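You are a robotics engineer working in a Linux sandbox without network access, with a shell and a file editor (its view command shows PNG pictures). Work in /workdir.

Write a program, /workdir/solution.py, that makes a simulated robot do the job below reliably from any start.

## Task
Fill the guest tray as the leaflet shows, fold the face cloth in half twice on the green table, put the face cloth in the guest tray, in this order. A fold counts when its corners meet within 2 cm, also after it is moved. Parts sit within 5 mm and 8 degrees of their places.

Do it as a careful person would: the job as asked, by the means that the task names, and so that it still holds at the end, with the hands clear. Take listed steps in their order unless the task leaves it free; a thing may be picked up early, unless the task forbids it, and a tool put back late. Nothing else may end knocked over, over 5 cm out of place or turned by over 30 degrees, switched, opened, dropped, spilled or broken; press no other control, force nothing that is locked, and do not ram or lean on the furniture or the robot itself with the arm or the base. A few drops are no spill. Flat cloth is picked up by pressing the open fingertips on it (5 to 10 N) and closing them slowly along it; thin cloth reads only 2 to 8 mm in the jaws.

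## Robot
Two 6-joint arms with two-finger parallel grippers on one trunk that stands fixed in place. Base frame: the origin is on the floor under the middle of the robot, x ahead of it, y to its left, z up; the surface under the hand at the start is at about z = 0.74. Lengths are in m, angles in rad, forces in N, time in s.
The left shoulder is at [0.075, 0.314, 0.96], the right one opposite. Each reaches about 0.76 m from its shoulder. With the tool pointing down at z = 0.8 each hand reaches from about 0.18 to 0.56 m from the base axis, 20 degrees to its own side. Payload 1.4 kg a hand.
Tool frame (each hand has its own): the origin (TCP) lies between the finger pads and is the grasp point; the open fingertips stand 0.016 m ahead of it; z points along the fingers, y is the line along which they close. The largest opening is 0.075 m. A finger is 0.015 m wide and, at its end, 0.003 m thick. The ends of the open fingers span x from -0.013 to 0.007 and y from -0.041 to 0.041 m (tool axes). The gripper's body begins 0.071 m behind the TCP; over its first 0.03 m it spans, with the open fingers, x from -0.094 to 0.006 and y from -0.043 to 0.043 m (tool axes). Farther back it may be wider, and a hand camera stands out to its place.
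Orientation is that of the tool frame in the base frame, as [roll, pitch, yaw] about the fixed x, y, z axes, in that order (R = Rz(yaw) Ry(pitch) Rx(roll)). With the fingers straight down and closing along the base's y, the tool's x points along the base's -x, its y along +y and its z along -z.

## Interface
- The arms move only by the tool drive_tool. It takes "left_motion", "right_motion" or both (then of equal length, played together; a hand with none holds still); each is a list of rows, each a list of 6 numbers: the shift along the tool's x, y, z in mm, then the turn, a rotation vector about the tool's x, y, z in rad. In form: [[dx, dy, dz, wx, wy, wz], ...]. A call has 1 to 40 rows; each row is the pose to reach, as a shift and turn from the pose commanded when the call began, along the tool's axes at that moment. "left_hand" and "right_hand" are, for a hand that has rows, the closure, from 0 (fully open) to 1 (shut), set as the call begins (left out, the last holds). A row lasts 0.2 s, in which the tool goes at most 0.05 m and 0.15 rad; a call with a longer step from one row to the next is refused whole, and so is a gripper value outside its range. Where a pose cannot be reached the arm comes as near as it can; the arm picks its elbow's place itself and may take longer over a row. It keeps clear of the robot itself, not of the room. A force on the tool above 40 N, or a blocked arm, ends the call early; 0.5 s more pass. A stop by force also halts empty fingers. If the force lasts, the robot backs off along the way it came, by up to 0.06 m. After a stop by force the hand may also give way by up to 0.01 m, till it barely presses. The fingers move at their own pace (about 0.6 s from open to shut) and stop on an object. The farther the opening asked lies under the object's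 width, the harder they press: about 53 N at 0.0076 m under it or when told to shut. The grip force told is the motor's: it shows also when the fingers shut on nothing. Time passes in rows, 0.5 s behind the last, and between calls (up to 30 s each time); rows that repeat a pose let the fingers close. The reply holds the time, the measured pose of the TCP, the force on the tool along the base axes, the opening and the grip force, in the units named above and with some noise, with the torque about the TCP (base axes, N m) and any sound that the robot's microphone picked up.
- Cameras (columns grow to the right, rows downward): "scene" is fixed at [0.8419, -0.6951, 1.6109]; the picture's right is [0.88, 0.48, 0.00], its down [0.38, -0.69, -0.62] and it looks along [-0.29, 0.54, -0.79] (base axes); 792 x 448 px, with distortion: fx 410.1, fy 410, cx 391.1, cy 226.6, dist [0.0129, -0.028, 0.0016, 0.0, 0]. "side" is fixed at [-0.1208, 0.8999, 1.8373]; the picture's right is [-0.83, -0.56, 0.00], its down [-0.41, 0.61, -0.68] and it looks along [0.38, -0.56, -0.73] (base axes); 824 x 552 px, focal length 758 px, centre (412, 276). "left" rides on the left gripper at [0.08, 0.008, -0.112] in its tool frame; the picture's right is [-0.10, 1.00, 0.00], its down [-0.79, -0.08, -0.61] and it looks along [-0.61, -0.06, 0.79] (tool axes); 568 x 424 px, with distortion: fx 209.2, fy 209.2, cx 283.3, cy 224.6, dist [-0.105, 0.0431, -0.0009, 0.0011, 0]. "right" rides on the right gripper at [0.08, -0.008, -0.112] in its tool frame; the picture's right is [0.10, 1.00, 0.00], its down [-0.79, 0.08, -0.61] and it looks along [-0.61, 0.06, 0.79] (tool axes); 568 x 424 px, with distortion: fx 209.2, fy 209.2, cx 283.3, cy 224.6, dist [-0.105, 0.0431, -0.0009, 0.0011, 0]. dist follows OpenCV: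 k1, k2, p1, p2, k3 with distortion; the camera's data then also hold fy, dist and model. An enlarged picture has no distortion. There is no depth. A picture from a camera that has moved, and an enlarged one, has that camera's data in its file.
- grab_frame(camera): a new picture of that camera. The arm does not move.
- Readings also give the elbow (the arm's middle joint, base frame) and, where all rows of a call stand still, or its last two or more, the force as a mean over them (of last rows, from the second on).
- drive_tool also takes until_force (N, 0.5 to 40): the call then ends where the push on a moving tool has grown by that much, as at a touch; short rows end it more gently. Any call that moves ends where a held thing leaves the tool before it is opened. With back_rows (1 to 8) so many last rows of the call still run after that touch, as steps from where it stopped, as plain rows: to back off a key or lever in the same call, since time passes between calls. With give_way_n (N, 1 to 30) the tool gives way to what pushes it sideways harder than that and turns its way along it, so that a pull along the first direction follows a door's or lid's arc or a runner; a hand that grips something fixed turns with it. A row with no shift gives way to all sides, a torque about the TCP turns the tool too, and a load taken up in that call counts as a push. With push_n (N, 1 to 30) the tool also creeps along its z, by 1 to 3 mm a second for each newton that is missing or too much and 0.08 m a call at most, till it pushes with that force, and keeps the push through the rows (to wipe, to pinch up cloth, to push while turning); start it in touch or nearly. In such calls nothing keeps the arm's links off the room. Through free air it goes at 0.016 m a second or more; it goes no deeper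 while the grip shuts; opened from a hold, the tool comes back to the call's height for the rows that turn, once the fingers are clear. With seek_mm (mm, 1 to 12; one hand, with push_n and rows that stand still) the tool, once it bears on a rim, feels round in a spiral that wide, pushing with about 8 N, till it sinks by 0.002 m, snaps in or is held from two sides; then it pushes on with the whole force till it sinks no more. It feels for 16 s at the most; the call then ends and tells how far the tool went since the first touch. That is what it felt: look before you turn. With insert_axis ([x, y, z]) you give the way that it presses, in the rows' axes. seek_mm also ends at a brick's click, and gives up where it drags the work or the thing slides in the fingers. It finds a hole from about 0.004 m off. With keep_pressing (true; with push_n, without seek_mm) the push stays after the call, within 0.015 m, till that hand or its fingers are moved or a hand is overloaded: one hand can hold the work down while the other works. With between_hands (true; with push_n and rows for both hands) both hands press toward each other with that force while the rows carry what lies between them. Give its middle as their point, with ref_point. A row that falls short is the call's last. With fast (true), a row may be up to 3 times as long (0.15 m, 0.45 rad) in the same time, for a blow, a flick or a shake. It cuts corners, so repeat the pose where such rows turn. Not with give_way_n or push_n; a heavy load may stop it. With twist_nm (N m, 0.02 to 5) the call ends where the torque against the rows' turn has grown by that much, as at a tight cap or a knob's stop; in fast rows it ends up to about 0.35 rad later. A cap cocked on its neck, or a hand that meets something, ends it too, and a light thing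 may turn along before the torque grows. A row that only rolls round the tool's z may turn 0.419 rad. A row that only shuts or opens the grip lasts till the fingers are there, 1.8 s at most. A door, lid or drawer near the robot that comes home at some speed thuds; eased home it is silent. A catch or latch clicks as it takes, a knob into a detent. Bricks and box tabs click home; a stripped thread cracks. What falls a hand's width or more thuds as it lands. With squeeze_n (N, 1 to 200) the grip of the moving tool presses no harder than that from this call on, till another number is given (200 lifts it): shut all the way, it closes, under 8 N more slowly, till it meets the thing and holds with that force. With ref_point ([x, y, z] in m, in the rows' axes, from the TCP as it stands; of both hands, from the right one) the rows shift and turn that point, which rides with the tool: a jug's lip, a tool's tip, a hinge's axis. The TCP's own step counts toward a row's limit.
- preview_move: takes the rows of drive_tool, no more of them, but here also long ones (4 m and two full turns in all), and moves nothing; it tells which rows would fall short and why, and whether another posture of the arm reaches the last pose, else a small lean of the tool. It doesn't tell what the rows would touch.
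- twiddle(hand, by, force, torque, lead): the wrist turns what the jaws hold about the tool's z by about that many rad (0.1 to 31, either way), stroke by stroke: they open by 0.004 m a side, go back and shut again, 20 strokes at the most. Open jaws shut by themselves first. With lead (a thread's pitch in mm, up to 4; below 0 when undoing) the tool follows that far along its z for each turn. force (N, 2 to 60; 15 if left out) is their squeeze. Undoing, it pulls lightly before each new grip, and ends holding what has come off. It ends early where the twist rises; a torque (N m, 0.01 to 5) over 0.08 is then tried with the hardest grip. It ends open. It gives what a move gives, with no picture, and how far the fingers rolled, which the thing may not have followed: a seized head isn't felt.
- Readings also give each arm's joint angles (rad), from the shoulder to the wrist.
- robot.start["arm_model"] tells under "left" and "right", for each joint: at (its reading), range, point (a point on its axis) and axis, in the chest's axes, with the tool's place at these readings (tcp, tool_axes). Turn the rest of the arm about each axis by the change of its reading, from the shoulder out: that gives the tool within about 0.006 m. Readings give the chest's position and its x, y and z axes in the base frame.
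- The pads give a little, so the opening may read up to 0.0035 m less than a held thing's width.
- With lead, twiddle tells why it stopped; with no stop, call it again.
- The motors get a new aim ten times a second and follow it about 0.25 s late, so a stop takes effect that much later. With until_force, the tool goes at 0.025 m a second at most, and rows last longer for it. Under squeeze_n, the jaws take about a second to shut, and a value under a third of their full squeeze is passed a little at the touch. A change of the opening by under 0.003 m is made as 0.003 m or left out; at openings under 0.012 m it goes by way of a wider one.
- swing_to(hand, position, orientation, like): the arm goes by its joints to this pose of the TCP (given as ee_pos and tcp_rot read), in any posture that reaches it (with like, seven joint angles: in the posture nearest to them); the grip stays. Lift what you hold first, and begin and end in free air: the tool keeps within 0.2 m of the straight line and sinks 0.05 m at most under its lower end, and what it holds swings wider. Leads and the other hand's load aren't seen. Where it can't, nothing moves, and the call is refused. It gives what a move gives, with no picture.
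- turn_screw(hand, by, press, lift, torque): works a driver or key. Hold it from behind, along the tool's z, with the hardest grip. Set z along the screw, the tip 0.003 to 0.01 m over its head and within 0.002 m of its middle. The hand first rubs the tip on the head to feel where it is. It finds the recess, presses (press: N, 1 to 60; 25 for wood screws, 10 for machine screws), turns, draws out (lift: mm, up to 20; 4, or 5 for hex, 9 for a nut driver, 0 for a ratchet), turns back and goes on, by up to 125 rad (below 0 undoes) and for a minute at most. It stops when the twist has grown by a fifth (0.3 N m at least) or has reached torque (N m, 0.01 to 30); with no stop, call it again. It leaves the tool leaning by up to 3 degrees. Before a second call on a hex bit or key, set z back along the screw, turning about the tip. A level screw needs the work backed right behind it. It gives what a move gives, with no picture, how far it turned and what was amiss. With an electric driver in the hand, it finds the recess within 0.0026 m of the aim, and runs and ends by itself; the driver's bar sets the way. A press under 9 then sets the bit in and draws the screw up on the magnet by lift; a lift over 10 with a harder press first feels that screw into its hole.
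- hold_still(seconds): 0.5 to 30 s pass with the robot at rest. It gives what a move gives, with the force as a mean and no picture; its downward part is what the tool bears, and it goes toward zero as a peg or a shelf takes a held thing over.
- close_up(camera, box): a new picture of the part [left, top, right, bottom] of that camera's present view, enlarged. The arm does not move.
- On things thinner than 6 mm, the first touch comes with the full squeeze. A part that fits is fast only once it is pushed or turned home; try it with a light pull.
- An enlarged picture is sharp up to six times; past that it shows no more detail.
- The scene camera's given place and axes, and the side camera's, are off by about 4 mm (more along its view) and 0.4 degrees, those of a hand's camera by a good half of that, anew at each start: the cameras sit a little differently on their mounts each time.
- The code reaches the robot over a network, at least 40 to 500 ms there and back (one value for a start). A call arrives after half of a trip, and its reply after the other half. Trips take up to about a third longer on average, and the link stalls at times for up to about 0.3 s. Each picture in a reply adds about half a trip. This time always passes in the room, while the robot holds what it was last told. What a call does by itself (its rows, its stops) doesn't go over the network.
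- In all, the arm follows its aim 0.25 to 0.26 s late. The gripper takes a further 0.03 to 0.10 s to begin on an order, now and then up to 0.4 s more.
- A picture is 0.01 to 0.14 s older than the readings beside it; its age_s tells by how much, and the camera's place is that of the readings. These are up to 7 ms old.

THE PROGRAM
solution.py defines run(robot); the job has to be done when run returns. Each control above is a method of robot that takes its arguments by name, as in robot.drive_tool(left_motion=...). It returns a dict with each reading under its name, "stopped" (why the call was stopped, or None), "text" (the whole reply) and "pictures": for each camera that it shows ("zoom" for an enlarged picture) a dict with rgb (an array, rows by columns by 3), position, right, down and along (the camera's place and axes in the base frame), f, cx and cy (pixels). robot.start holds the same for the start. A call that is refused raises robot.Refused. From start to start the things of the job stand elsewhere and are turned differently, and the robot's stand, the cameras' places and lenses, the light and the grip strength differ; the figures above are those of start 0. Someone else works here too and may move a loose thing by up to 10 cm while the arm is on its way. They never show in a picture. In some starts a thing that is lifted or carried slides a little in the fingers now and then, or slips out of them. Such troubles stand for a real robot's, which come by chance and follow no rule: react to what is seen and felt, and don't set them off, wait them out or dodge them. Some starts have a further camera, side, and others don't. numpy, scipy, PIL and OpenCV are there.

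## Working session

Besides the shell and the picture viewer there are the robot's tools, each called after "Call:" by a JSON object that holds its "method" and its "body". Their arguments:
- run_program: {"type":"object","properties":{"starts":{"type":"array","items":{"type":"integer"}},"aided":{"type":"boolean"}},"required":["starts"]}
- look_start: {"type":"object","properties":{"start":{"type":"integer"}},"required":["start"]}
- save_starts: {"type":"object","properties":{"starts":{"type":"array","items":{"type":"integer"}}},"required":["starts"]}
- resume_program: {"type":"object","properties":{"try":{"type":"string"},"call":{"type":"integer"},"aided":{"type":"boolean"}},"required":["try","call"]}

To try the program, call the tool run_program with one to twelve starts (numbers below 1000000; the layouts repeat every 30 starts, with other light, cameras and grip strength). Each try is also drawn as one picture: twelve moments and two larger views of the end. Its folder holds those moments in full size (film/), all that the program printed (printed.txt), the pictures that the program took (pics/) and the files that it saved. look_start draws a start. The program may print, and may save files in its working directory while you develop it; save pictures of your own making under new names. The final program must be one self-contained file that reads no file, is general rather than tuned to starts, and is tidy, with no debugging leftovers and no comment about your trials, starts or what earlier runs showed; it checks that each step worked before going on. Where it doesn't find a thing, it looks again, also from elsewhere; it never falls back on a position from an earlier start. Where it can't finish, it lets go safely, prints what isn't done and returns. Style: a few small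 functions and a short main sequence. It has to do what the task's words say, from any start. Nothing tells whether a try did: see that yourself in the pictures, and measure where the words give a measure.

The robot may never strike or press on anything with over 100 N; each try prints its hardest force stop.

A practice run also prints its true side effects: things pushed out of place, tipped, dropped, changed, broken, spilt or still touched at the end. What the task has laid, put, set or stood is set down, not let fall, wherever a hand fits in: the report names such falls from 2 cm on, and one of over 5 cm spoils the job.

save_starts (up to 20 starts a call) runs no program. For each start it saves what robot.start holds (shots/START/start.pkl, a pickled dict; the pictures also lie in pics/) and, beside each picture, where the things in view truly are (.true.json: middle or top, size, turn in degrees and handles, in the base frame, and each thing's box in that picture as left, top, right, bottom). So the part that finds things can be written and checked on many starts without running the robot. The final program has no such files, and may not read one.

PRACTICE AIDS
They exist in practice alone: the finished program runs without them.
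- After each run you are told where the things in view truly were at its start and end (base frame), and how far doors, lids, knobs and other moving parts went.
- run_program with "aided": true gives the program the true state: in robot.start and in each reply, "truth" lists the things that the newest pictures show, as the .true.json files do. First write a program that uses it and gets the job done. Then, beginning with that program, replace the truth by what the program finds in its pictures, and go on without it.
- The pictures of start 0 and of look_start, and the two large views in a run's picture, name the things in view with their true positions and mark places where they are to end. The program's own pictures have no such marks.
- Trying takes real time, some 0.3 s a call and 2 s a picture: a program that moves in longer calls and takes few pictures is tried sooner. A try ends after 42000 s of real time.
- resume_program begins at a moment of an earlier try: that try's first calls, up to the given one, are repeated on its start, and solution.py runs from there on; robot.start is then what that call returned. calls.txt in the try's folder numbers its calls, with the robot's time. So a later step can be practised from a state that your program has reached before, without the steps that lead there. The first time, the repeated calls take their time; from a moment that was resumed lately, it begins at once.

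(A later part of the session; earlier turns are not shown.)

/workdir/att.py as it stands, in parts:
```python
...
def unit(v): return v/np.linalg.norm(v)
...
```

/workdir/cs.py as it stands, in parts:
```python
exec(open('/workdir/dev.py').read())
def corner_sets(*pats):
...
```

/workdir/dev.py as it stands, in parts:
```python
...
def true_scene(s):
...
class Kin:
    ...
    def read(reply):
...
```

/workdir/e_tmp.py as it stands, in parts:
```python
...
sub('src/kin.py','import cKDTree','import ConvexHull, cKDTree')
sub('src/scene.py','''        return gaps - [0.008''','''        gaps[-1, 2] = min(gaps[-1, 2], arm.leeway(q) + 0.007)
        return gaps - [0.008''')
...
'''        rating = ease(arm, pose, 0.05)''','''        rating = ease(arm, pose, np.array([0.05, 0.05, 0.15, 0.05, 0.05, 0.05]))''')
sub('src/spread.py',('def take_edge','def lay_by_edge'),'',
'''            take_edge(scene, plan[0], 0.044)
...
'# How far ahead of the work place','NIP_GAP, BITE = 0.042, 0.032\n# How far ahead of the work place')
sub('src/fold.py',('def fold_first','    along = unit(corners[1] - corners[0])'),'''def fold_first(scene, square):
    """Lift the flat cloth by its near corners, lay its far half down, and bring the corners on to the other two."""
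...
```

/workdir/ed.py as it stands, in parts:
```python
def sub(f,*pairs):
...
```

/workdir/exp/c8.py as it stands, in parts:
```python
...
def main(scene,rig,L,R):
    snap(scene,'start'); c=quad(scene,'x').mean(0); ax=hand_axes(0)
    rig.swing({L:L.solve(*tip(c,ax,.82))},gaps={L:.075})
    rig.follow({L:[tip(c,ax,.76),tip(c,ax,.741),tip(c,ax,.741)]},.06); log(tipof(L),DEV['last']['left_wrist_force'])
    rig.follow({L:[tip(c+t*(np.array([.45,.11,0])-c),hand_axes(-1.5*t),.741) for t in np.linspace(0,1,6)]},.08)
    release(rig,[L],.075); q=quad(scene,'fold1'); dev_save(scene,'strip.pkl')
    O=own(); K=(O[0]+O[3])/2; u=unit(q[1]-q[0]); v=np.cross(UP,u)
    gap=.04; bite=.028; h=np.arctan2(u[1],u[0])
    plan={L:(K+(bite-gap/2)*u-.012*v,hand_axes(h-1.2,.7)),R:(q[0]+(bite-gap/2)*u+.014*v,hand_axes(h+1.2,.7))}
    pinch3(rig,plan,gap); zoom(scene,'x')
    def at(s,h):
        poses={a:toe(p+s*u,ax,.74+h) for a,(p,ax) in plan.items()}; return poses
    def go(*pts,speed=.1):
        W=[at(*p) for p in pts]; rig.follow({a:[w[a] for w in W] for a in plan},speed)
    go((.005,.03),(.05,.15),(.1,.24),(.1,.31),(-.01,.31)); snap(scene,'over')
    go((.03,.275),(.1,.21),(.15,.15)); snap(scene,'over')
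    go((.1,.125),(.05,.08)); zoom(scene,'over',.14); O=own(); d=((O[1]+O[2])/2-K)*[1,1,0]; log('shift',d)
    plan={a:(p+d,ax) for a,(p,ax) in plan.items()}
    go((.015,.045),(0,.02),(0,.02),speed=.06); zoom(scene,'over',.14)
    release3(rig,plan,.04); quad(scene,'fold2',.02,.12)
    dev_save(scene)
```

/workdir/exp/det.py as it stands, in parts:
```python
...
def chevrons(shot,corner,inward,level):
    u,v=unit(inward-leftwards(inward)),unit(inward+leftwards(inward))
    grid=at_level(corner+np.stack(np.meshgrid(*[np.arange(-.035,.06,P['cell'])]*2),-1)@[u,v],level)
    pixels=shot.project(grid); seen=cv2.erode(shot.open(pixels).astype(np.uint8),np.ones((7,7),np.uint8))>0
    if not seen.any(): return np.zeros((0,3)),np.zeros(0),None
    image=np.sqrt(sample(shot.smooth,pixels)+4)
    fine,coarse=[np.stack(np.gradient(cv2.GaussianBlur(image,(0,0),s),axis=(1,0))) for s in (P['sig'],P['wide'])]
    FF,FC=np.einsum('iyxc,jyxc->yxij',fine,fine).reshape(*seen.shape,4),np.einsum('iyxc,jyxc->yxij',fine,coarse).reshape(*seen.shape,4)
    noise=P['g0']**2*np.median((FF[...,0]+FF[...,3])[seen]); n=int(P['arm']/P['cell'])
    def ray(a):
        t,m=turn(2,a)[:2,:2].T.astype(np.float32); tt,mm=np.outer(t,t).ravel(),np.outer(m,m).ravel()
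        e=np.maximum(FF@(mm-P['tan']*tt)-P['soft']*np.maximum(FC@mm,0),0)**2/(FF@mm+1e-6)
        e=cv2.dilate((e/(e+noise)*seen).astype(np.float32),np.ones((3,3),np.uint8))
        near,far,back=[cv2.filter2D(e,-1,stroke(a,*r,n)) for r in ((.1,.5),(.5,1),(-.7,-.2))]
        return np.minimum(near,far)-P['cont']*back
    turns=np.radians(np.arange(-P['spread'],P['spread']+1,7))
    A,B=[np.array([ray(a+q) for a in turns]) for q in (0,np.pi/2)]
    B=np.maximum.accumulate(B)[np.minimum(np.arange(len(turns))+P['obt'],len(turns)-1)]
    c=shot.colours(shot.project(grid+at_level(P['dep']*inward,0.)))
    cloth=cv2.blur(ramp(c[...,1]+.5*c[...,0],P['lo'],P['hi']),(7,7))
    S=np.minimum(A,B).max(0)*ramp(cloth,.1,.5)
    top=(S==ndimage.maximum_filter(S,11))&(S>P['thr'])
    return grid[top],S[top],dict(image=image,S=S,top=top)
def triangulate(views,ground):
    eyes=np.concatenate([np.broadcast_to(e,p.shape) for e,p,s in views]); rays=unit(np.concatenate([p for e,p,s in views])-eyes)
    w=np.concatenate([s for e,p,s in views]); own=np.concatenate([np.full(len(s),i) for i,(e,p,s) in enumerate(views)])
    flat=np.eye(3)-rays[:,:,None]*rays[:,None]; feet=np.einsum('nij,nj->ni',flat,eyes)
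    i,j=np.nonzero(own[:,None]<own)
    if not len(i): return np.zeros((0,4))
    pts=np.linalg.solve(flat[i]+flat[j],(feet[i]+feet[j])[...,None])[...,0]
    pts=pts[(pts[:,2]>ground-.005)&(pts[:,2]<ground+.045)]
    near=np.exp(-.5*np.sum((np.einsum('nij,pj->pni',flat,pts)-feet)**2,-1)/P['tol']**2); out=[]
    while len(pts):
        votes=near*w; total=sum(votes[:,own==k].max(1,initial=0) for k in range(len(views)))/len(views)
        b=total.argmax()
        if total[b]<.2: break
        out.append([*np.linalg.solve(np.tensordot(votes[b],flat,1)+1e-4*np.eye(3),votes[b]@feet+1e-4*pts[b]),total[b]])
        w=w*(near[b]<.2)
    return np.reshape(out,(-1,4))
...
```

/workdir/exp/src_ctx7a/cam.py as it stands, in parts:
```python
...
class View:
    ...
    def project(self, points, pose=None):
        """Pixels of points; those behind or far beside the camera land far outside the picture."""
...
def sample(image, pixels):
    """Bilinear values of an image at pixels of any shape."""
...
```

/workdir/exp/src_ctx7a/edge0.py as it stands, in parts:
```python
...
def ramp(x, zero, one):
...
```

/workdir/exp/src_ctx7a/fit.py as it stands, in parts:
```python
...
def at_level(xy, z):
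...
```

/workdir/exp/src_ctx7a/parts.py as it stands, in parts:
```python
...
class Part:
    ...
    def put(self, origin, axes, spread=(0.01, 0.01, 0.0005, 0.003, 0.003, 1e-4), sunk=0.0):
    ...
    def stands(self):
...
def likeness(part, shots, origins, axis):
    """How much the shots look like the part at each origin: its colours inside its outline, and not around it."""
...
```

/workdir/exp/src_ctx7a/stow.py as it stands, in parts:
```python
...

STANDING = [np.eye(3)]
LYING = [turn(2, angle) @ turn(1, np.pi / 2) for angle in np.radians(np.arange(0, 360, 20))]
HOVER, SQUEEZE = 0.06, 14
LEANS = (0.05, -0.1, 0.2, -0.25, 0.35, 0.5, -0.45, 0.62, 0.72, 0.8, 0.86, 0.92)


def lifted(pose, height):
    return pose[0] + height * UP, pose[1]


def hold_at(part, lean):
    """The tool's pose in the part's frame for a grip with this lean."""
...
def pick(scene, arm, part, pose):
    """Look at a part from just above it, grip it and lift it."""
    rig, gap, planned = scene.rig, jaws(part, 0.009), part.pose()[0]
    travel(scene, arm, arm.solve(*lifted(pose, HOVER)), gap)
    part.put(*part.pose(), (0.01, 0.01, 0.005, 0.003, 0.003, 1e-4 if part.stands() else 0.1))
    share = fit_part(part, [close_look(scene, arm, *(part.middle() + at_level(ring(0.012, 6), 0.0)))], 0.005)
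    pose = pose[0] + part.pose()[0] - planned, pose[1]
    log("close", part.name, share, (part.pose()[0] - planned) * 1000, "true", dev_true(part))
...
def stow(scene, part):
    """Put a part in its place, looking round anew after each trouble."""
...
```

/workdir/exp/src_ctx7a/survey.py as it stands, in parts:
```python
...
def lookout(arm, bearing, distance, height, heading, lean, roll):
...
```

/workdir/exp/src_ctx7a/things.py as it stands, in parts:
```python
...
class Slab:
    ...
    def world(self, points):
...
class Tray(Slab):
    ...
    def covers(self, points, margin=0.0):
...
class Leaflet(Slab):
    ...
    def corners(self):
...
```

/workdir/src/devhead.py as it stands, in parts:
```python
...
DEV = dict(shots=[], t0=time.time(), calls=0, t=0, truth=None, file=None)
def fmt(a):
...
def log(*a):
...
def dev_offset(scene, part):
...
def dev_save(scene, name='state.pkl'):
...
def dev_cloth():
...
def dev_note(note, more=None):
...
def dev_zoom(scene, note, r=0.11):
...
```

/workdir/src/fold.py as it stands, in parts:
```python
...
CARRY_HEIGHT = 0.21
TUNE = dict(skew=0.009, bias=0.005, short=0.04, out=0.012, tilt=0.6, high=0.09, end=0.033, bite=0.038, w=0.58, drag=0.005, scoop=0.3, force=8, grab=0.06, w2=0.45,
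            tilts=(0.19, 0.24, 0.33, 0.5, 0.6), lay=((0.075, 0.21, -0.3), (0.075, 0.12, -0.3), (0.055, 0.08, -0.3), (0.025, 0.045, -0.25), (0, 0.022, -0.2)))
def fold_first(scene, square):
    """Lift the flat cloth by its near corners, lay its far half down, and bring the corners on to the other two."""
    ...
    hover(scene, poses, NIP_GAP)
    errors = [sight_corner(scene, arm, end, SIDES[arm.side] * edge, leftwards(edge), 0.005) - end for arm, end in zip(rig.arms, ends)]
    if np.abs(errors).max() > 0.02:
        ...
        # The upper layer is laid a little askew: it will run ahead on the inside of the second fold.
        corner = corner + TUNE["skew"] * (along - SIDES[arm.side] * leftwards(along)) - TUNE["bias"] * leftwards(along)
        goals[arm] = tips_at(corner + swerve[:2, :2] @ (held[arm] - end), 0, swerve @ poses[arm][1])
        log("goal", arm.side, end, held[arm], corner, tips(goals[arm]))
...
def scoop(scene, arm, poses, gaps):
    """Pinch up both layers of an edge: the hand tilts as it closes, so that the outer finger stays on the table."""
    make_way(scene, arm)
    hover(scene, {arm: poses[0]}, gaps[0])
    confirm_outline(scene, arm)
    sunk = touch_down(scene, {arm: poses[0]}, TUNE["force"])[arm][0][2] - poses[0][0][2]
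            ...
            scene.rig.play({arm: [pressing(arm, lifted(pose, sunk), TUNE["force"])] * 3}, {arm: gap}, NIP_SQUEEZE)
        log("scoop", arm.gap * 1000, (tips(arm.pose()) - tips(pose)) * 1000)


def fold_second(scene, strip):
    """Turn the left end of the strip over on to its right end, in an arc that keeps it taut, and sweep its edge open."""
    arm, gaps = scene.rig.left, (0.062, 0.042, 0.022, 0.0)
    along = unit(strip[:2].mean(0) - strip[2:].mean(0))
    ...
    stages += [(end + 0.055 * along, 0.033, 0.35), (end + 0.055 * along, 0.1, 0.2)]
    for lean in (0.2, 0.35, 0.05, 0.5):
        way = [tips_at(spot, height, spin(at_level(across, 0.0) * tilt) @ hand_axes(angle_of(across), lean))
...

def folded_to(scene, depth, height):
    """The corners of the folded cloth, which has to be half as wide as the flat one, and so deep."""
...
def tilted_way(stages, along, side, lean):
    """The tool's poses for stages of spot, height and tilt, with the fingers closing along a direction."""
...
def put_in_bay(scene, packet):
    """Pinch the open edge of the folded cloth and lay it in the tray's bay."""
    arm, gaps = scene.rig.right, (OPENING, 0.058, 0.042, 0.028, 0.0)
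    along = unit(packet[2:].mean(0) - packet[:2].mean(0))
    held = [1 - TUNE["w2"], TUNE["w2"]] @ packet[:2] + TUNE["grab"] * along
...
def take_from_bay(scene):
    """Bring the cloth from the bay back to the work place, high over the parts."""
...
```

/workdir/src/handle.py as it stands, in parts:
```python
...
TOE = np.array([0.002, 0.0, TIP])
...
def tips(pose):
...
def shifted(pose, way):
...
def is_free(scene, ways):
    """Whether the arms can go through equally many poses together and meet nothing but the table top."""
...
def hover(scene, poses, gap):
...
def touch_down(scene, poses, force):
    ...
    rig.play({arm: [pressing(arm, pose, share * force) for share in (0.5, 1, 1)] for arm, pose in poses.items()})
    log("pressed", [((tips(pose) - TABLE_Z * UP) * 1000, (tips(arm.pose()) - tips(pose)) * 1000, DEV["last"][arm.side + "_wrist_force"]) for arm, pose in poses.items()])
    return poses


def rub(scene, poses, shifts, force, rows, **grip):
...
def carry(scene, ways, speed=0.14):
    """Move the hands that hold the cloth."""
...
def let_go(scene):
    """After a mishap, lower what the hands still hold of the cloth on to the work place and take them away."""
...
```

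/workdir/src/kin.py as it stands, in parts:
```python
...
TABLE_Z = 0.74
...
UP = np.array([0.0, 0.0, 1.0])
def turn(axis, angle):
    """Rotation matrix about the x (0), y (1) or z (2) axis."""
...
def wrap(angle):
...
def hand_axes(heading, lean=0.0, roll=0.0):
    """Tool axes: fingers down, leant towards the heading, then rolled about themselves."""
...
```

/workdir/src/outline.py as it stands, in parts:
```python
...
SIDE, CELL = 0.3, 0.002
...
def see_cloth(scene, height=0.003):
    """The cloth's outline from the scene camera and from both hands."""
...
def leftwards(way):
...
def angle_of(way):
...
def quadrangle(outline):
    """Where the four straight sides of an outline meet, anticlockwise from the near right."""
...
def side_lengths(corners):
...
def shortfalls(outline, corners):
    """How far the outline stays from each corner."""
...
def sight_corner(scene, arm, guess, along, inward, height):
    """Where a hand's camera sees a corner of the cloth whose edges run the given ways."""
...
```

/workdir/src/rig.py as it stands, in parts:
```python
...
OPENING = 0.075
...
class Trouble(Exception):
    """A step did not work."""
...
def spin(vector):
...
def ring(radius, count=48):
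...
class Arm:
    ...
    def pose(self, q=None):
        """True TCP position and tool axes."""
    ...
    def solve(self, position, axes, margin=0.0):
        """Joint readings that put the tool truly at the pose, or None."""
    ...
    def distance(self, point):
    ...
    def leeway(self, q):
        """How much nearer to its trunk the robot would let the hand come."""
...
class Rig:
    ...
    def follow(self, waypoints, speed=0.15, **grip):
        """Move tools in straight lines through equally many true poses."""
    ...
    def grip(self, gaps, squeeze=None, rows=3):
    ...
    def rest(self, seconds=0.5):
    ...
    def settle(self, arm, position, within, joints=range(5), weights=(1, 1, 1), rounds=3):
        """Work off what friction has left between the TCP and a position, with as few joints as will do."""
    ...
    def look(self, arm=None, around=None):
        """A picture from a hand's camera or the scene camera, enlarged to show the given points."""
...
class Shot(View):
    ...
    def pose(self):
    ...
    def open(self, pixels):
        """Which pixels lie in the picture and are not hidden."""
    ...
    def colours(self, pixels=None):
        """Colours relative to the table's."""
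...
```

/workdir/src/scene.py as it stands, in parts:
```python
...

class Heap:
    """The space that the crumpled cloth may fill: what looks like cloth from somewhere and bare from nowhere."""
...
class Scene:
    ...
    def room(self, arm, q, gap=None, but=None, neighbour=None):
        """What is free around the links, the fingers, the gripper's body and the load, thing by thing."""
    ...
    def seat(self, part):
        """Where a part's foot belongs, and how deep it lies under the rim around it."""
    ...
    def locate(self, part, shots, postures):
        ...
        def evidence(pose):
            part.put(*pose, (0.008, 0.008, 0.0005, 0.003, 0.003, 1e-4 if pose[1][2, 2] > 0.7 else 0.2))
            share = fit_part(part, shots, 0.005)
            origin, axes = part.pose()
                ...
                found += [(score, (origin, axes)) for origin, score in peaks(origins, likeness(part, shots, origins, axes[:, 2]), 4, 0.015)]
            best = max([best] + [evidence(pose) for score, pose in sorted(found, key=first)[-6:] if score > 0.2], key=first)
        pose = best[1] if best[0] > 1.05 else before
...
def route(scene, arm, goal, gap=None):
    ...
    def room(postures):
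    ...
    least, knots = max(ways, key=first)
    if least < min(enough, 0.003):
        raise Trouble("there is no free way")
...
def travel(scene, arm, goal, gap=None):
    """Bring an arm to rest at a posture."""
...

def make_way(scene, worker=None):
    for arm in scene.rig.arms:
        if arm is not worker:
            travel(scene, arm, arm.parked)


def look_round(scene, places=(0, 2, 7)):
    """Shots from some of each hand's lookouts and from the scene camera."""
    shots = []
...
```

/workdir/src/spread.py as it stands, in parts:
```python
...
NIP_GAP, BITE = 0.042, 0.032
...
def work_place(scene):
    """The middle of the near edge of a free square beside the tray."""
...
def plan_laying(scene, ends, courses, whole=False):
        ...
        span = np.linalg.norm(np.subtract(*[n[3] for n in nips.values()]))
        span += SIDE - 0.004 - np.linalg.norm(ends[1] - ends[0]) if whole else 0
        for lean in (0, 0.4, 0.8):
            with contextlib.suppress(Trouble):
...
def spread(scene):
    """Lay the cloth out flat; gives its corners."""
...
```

```bash
cd /workdir && cp -r src exp/src_ctx8a && cat > src/corners.py <<'E'


# ------------------------------------------------- the corners of the layers

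GRAIN, STROKE = 0.0003, 20


def viewpoints(scene, arm, target, outward, heading, lean):
    """Postures that move a hand's camera, without turning it, round a ring from which it sees a point."""
    axes = hand_axes(heading, lean)
    eyes = target[:2] + 0.05 * outward + ring(1, 6) * [0.04, 0.085] @ turn(2, heading)[:2, :2].T
    eyes = at_level(eyes, TABLE_Z + max(0.06 + (axes @ (arm.eye[0] - TOE))[2], 0.18))
    right, down, along = ((target - eyes) @ axes @ arm.eye[1]).T
    in_view = (np.abs(right) < 0.95 * along) & (np.abs(down - 0.43 * along) < 0.32 * along)
    postures = [arm.solve(eye - axes @ arm.eye[0], axes, 0.06) for eye in eyes[in_view]]
    return [q for q in postures if q is not None and arm.leeway(q) > 0.006]


def shots_around(scene, target, outward):
    """Close shots of a point from above and from outside."""
    options = []
    for arm, aside, lean in itertools.product(scene.rig.arms, np.arange(-8, 8) * np.pi / 8, np.arange(-6, 9) * 0.1):
        postures = viewpoints(scene, arm, target, outward, angle_of(-outward) + aside, lean)
        options.append((len(postures) - 0.3 * abs(aside) - lean ** 2 - arm.distance(target), arm, postures))
    for _, arm, postures in sorted(options, key=first, reverse=True):
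        postures = [q for q in postures if scene.room(arm, q, OPENING).min() > 0.004]
        if len(postures) > 3:
            make_way(scene, arm)
            for q in postures:
                travel(scene, arm, q, OPENING)
                scene.rig.rest()
                yield scene.rig.look(arm, target + at_level(ring(0.04, 8), 0.0))
                dev_note(DEV["note"], (target[:2] + 0.012 * outward, -outward))
            return
    raise Trouble("a corner of the cloth cannot be looked at")


def stroke(angle, start, end):
    """A filter that averages over a stretch of the ray at this angle."""
    along, aside = np.moveaxis(np.stack(np.meshgrid(*[np.arange(-STROKE, STROKE + 1)] * 2), -1) @ turn(2, angle)[:2, :2], -1, 0)
    weights = np.maximum(1 - np.abs(aside), 0) * (along >= start * STROKE) * (along <= end * STROKE)
    return weights / weights.sum()


def edge_starts(image, seen, angles):
    """For each angle and pixel, how clearly a sharp edge sets out from there; shadows have soft edges."""
    fine, coarse = [np.stack(np.gradient(cv2.GaussianBlur(image, (0, 0), blur), axis=(1, 0))) for blur in (0.8, 2.5)]
    sharp, soft = [np.einsum("iyxc,jyxc->yxij", fine, slopes).reshape(*seen.shape, 4) for slopes in (fine, coarse)]
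    grain = 5 * np.median(sharp[seen] @ [1, 0, 0, 1]) + 1e-6
    for angle in angles:
        along, across = [np.outer(way, way).ravel() for way in turn(2, angle)[:2, :2].T.astype(np.float32)]
        edges = np.maximum(sharp @ (across - 2 * along) - 1.4 * np.maximum(soft @ across, 0), 0) ** 2 / (sharp @ across + 1e-6)
        edges = cv2.dilate((seen * edges / (edges + grain)).astype(np.float32), None)
        near, far, behind = [cv2.filter2D(edges, -1, stroke(angle, *stretch)) for stretch in ((0.1, 0.5), (0.5, 1), (-0.7, -0.2))]
        yield np.minimum(near, far) - 0.5 * behind


def corner_rays(shot, target, sides):
    """The rays to what looks like corners of the cloth with edges along these two ways, and how much it does."""
    grid = target + at_level(np.stack(np.meshgrid(*[np.arange(-0.045, 0.045, GRAIN)] * 2), -1) @ sides, 0.0)
    pixels = shot.project(grid)
    seen = ndimage.minimum_filter(shot.open(pixels), 7)
    if not seen.any():
        return np.zeros((0, 3)), np.zeros(0)
    swerves = np.radians(np.arange(-35, 36, 7))
    starts = np.array(list(edge_starts(np.sqrt(sample(shot.smooth, pixels) + 4), seen, np.r_[swerves, swerves + np.pi / 2])))
    ones, others = np.split(starts, 2)
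    square_or_sharper = np.maximum.accumulate(others).take(np.arange(len(swerves)) + 1, 0, mode="clip")
    inside = shot.colours(shot.project(grid + at_level(0.002 * sides.sum(0), 0.0)))
    cloth = ramp(cv2.blur(ramp(inside[..., 1] + 0.5 * inside[..., 0], 0.05, 0.2), (7, 7)), 0.1, 0.5)
    scores = np.minimum(ones, square_or_sharper).max(0) * cloth
    found = (scores == ndimage.maximum_filter(scores, 11)) & (scores > 0.2)
    return unit(grid[found] - shot.position), scores[found]


def crossings(shots, sightings, level):
    """The points near a level where well scored rays of several shots meet; each ray counts for one point."""
    rays, scores = map(np.concatenate, zip(*sightings))
    views = np.repeat(np.arange(len(shots)), [len(own) for own, _ in sightings])
    across = np.eye(3) - rays[:, :, None] * rays[:, None]
    feet = np.einsum("nij,nj->ni", across, np.array([shot.position for shot in shots])[views])
    i, j = np.nonzero(views[:, None] < views)
    points = np.linalg.solve(across[i] + across[j], (feet[i] + feet[j])[..., None])[..., 0]
    points = points[np.abs(points[:, 2] - level) < 0.03]
    passes = np.exp(-0.5 * np.sum((np.einsum("nij,pj->pni", across, points) - feet) ** 2, -1) / 0.001 ** 2)
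    while len(points):
        support = np.mean([(passes * scores)[:, views == view].max(1, initial=0) for view in range(len(shots))], 0)
        if support.max() < 0.3:
            return
        weights = passes[support.argmax()] * scores
        yield np.linalg.solve(np.tensordot(weights, across, 1), weights @ feet)
        scores = scores * (passes[support.argmax()] < 0.2)


def layer_corners(scene, corners, index, height):
    """The corners of the layers that show at one corner of the folded cloth, from the lowest up."""
    inward = unit(unit(corners[index - 1] - corners[index]) + unit(corners[index - 3] - corners[index]))
    sides = unit(np.array([inward - leftwards(inward), inward + leftwards(inward)]))
    target = at_level(corners[index] + 0.012 * inward, TABLE_Z + height)
    shots = list(shots_around(scene, target, -inward))
    found = list(crossings(shots, [corner_rays(shot, target, sides) for shot in shots], target[2]))
    log(DEV["note"], len(shots), shots[0].arm.side, [(p * 1000).round(1) for p in found])
    return np.array(sorted(found, key=lambda point: point[2]))
E
python3 - <<'E'
from ed import sub
sub('src/scene.py',"    if least < min(enough, 0.003):","    if least < min(enough - 0.006, 0.003):",
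'''def make_way(scene, worker=None):
    for arm in scene.rig.arms:
        if arm is not worker:
            travel(scene, arm, arm.parked)
''','''def make_way(scene, worker=None):
    """Park the arms, first the one that can get away."""
    arms = [arm for arm in scene.rig.arms if arm is not worker]
    with contextlib.suppress(Trouble):
        travel(scene, arms[-1], arms[-1].parked)
    for arm in arms:
        travel(scene, arm, arm.parked)
''',
"            part.put(*pose, (0.008, 0.008, 0.0005, 0.003, 0.003, 1e-4 if pose[1][2, 2] > 0.7 else 0.2))\n","            part.put(*pose, (0.008, 0.008, 0.0005, *leeway_to_turn(pose[1], 0.2)))\n",
'''            best = max([best] + [evidence(pose)''','''            if part.name == "balm":
                for axes in LEANING:
                    origin = self.seat(part)[0] + 0.009 * (UP - axes[:, 2])
                    found.append((likeness(part, shots, origin[None], axes[:, 2])[0], (origin, axes)))
            best = max([best] + [evidence(pose)''',
'''class Heap:''','''STANDING = [np.eye(3)]
LEANING = [spin(at_level(way, 0.0)) for angle in (0.15, 0.3) for way in ring(angle, 10)]
LYING = [turn(2, angle) @ turn(1, np.pi / 2) for angle in np.radians(np.arange(0, 360, 20))]


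def leeway_to_turn(axes, angle):
    """How freely a part may turn about each axis as it is fitted standing, leaning or lying."""
    return (0.003, 0.003, 1e-4) if axes[2, 2] > 0.999 else (angle, angle, 1e-4) if axes[2, 2] > 0.7 else (0.003, 0.003, angle)


class Heap:''')
sub('src/stow.py',("STANDING = [np","HOVER, SQ"),"","(0.01, 0.01, 0.005, 0.003, 0.003, 1e-4 if part.stands() else 0.1))","(0.01, 0.01, 0.005, *leeway_to_turn(part.pose()[1], 0.1)))")
sub('src/spread.py',"if whole else 0\n","if whole else -TUNE[\"slack\"]\n")
sub('src/fold.py',("TUNE = dict(","tilts=("),'TUNE = dict(slack=0, short=0.0415, out=0.013, tilt=0.6, high=0.09, end=0.033, bite=0.038, w=0.58, drag=0.005, scoop=0.3, force=8, grab=0.06, w2=0.45,\n            ',
("        corner = corner + TUNE","        goals[arm] ="),'''        log("lower", arm.side, corner)
        corner = corner + 0.01 * along + {"left": -0.004, "right": 0.001}[arm.side] * leftwards(along)
''',
'''(tips(arm.pose()) - tips(pose)) * 1000)


def fold_second''','''(tips(arm.pose()) - tips(pose)) * 1000, DEV["last"][arm.side + "_wrist_force"])


def fold_second''',
("    for lean in (0.2, 0.35, 0.05, 0.5):","def folded_to"),'''    make_way(scene, watcher)
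    travel(scene, watcher, lookout(watcher, 0.1, 0.25, 1.02, 0, 0.1, 0.6), 1e-4)
    for most, lean in itertools.product((0.6, 0.45), (0.35, 0.5, 0.2, 0.65)):
        way = tilted_way([(spot, height, min(tilt, most)) for spot, height, tilt in stages], along, 1, lean)
        if all(is_free(scene, {arm: [shifted(pose, slide) for pose in way]}) for slide in (0.004 * along, -0.012 * along - 0.006 * across)):
            log("flip", lean, most)
            corner = sight_corner(scene, watcher, strip[0], across, -along, 0.006)
            scoop(scene, arm, way, gaps)
            log("slide1", sight_corner(scene, watcher, strip[0], across, -along, 0.006) - corner)
            carry(scene, {arm: way[len(gaps):-9]}, 0.12)
            slide = sight_corner(scene, watcher, strip[0], across, -along, 0.006) - corner
            log("slide2", slide)
            way = [shifted(pose, slide) for pose in way[-9:]]
            carry(scene, {arm: way[:-2] + [way[-3]] * 2}, 0.12)
            scene.rig.settle(arm, way[-3][0], 0.003, weights=(1, 1, 0.3), rounds=2)
            dev_zoom(scene, "held")
            scene.rig.grip({arm: 0.04})
            return scene.rig.follow({arm: way[-2:]}, 0.08)
    raise Trouble("the cloth is out of reach")


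''',
"    arm, gaps = scene.rig.left, (0.062,","    (arm, watcher), gaps = scene.rig.arms, (0.062,",
'''    make_way(scene, arm)
    hover(scene, {arm: poses[0]}, gaps[0])
''','''    hover(scene, {arm: poses[0]}, gaps[0])
''',
'''    along = unit(packet[2:].mean(0)''','''    make_way(scene, arm)
    along = unit(packet[2:].mean(0)''')
E
cat > exp/cyc.py <<'E'
def peek(scene,Q,i,note,h):
    DEV['note']=note; return layer_corners(scene,Q,i,h)
def from_packet(scene,k):
    Q=folded_to(scene,SIDE/2,.012); peek(scene,Q,0,'C2',.014)
    way=put_in_bay(scene,Q); make_way(scene); dev_zoom(scene,'LAID',.14); dev_save(scene,f'bay{k}.pkl')
    o=see_cloth(scene,.018); Q=quadrangle(o); log('folded',Q,side_lengths(Q),shortfalls(o,Q)); i=int((Q@way).argmax()); peek(scene,Q,i,'C3',.02)
    if k<2: peek(scene,Q,(i+1)%4,'C4',.02)
def cycle(scene,k):
    global BITE,NIP_GAP
    Q=spread(scene); log('FLAT',dev_cloth()); dev_save(scene,f'flat{k}.pkl')
    BITE=TUNE.get('nip',.032); NIP_GAP=BITE+.01
    try: fold_first(scene,Q)
    finally: BITE,NIP_GAP=.032,.042
    make_way(scene); dev_zoom(scene,'FOLD1',.16); dev_save(scene,f'strip{k}.pkl')
    Q=folded_to(scene,SIDE,.006); peek(scene,Q,3,'C1',.008); peek(scene,Q,0,'C0',.008)
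    fold_second(scene,Q); make_way(scene); dev_zoom(scene,'FOLD2'); dev_save(scene,f'packet{k}.pkl')
    from_packet(scene,k)
def clear_bay(scene):
    for _ in range(3):
        if not scene.tray.covers(at_level(see_cloth(scene,.012).mean(0),TABLE_Z)): return
        take_from_bay(scene); log('TAKEN',dev_cloth(),[dev_offset(scene,p) for p in scene.parts[2:]])
def guarded(scene,f,*a):
    try: f(scene,*a); return True
    except Trouble as t:
        log('TROUBLE',t); let_go(scene)
E
cat > kin3.py <<'E'
exec(open('/workdir/dev.py').read())
import multiprocessing as mp
def one(s):
    sc=true_scene(s); sc.heap=None; rig=sc.rig; out=[s]
    for p in sc.parts: p.put(sc.seat(p)[0],np.eye(3)); p.stowed=True
    def play(paths,gaps=None,squeeze=None):
        for a,p in paths.items(): a.goal=a.q=np.array(p[-1])
        for a,g in (gaps or {}).items(): a.gap=max(g,.005)
    rig.play=play; rig.rest=lambda *a:0; rig.look=lambda arm=None,*a:arm; DEV['last']={'left_wrist_force':0,'right_wrist_force':0}; DEV['note']=''
    G=globals(); G['confirm_outline']=lambda *a:0; G['sight_corner']=lambda sc,a,g,*r:g; sc.find_tray_again=lambda *a:1
    G['log']=lambda *a: out.append(fmt(a[1:3])) if a[0] in('flip','grab') else 0
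    def count(Q,i): inward=unit(unit(Q[i-1]-Q[i])+unit(Q[i-3]-Q[i])); S=list(shots_around(sc,at_level(Q[i]+.012*inward,.755),-inward)); out.append(f'{len(S)}{S[0].side[0]}')
    try:
        w=work_place(sc)+[.025,0]; Q=w+np.array([[0,-.148],[.148,-.148],[.148,.148],[0,.148]])
        count(Q,3); count(Q,0); fold_second(sc,Q); make_way(sc); Q[2:,1]-=.148; count(Q,0)
        way=put_in_bay(sc,Q); make_way(sc); out.append(round(np.degrees(wrap(angle_of(-way)-np.pi/4))))
        Q=sc.tray.world([*Tray.bay,0])[:2]+.105*np.array([way,leftwards(way),-way,-leftwards(way)]); count(Q,0); count(Q,1)
        sc.outline=Q; take_from_bay(sc); out.append((tips(rig.right.pose())-at_level(work_place(sc),.74)).round(2)); make_way(sc)
    except Trouble as t: out+=[t,DEV.get('why')]
    return ' '.join(map(str,out))
with mp.Pool(2) as p: print('\n'.join(p.map(one,range(30))))
E
export OMP_NUM_THREADS=1; time python3 kin3.py
```

```text
0 a corner of the cloth cannot be looked at None
1 a corner of the cloth cannot be looked at None
2 a corner of the cloth cannot be looked at None
3 a corner of the cloth cannot be looked at None
4 a corner of the cloth cannot be looked at None
5 a corner of the cloth cannot be looked at None
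6 4l 4l [0.35, 0.6] 4l [-1, 0.05] -12 a corner of the cloth cannot be looked at [reach, [[0, 1, 2, 3, 4, 5, 6]]]
7 a corner of the cloth cannot be looked at [reach, [[0, 1, 2, 3, 4, 5, 6]]]
8 4l 4l [0.5, 0.6] 4l [-1, 0.05] -98 a corner of the cloth cannot be looked at [reach, [[0, 1, 2, 3, 4, 5, 6]]]
9 a corner of the cloth cannot be looked at [reach, [[0, 1, 2, 3, 4, 5, 6]]]
10 a corner of the cloth cannot be looked at [reach, [[0, 1, 2, 3, 4, 5, 6]]]
11 a corner of the cloth cannot be looked at [reach, [[0, 1, 2, 3, 4, 5, 6]]]
12 a corner of the cloth cannot be looked at [reach, [[0, 1, 2, 3, 4, 5, 6]]]
13 a corner of the cloth cannot be looked at [reach, [[0, 1, 2, 3, 4, 5, 6]]]
14 a corner of the cloth cannot be looked at [reach, [[0, 1, 2, 3, 4, 5, 6]]]
15 a corner of the cloth cannot be looked at [reach, [[0, 1, 2, 3, 4, 5, 6]]]
16 a corner of the cloth cannot be looked at [reach, [[0, 1, 2, 3, 4, 5, 6]]]
17 4l 4l [0.5, 0.6] 4l [-1, 0.05] 0 a corner of the cloth cannot be looked at [reach, [[0, 1, 2, 3, 4, 5, 6]]]
18 a corner of the cloth cannot be looked at [reach, [[0, 1, 2, 3, 4, 5, 6]]]
19 a corner of the cloth cannot be looked at [reach, [[0, 1, 2, 3, 4, 5, 6]]]
20 4l 4l [0.35, 0.6] 4l [-1, 0.28] 5 a corner of the cloth cannot be looked at [reach, [[0, 1, 2, 3, 4, 5, 6]]]
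21 a corner of the cloth cannot be looked at [reach, [[0, 1, 2, 3, 4, 5, 6]]]
22 a corner of the cloth cannot be looked at [reach, [[0, 1, 2, 3, 4, 5, 6]]]
23 a corner of the cloth cannot be looked at [reach, [[0, 1, 2, 3, 4, 5, 6]]]
24 a corner of the cloth cannot be looked at [reach, [[0, 1, 2, 3, 4, 5, 6]]]
25 a corner of the cloth cannot be looked at [reach, [[0, 1, 2, 3, 4, 5, 6]]]
26 a corner of the cloth cannot be looked at [reach, [[0, 1, 2, 3, 4, 5, 6]]]
27 a corner of the cloth cannot be looked at [reach, [[0, 1, 2, 3, 4, 5, 6]]]
28 a corner of the cloth cannot be looked at [reach, [[0, 1, 2, 3, 4, 5, 6]]]
29 a corner of the cloth cannot be looked at [reach, [[0, 1, 2, 3, 4, 5, 6]]]
real	0m6.877s
user	0m12.511s
sys	0m0.203s
```

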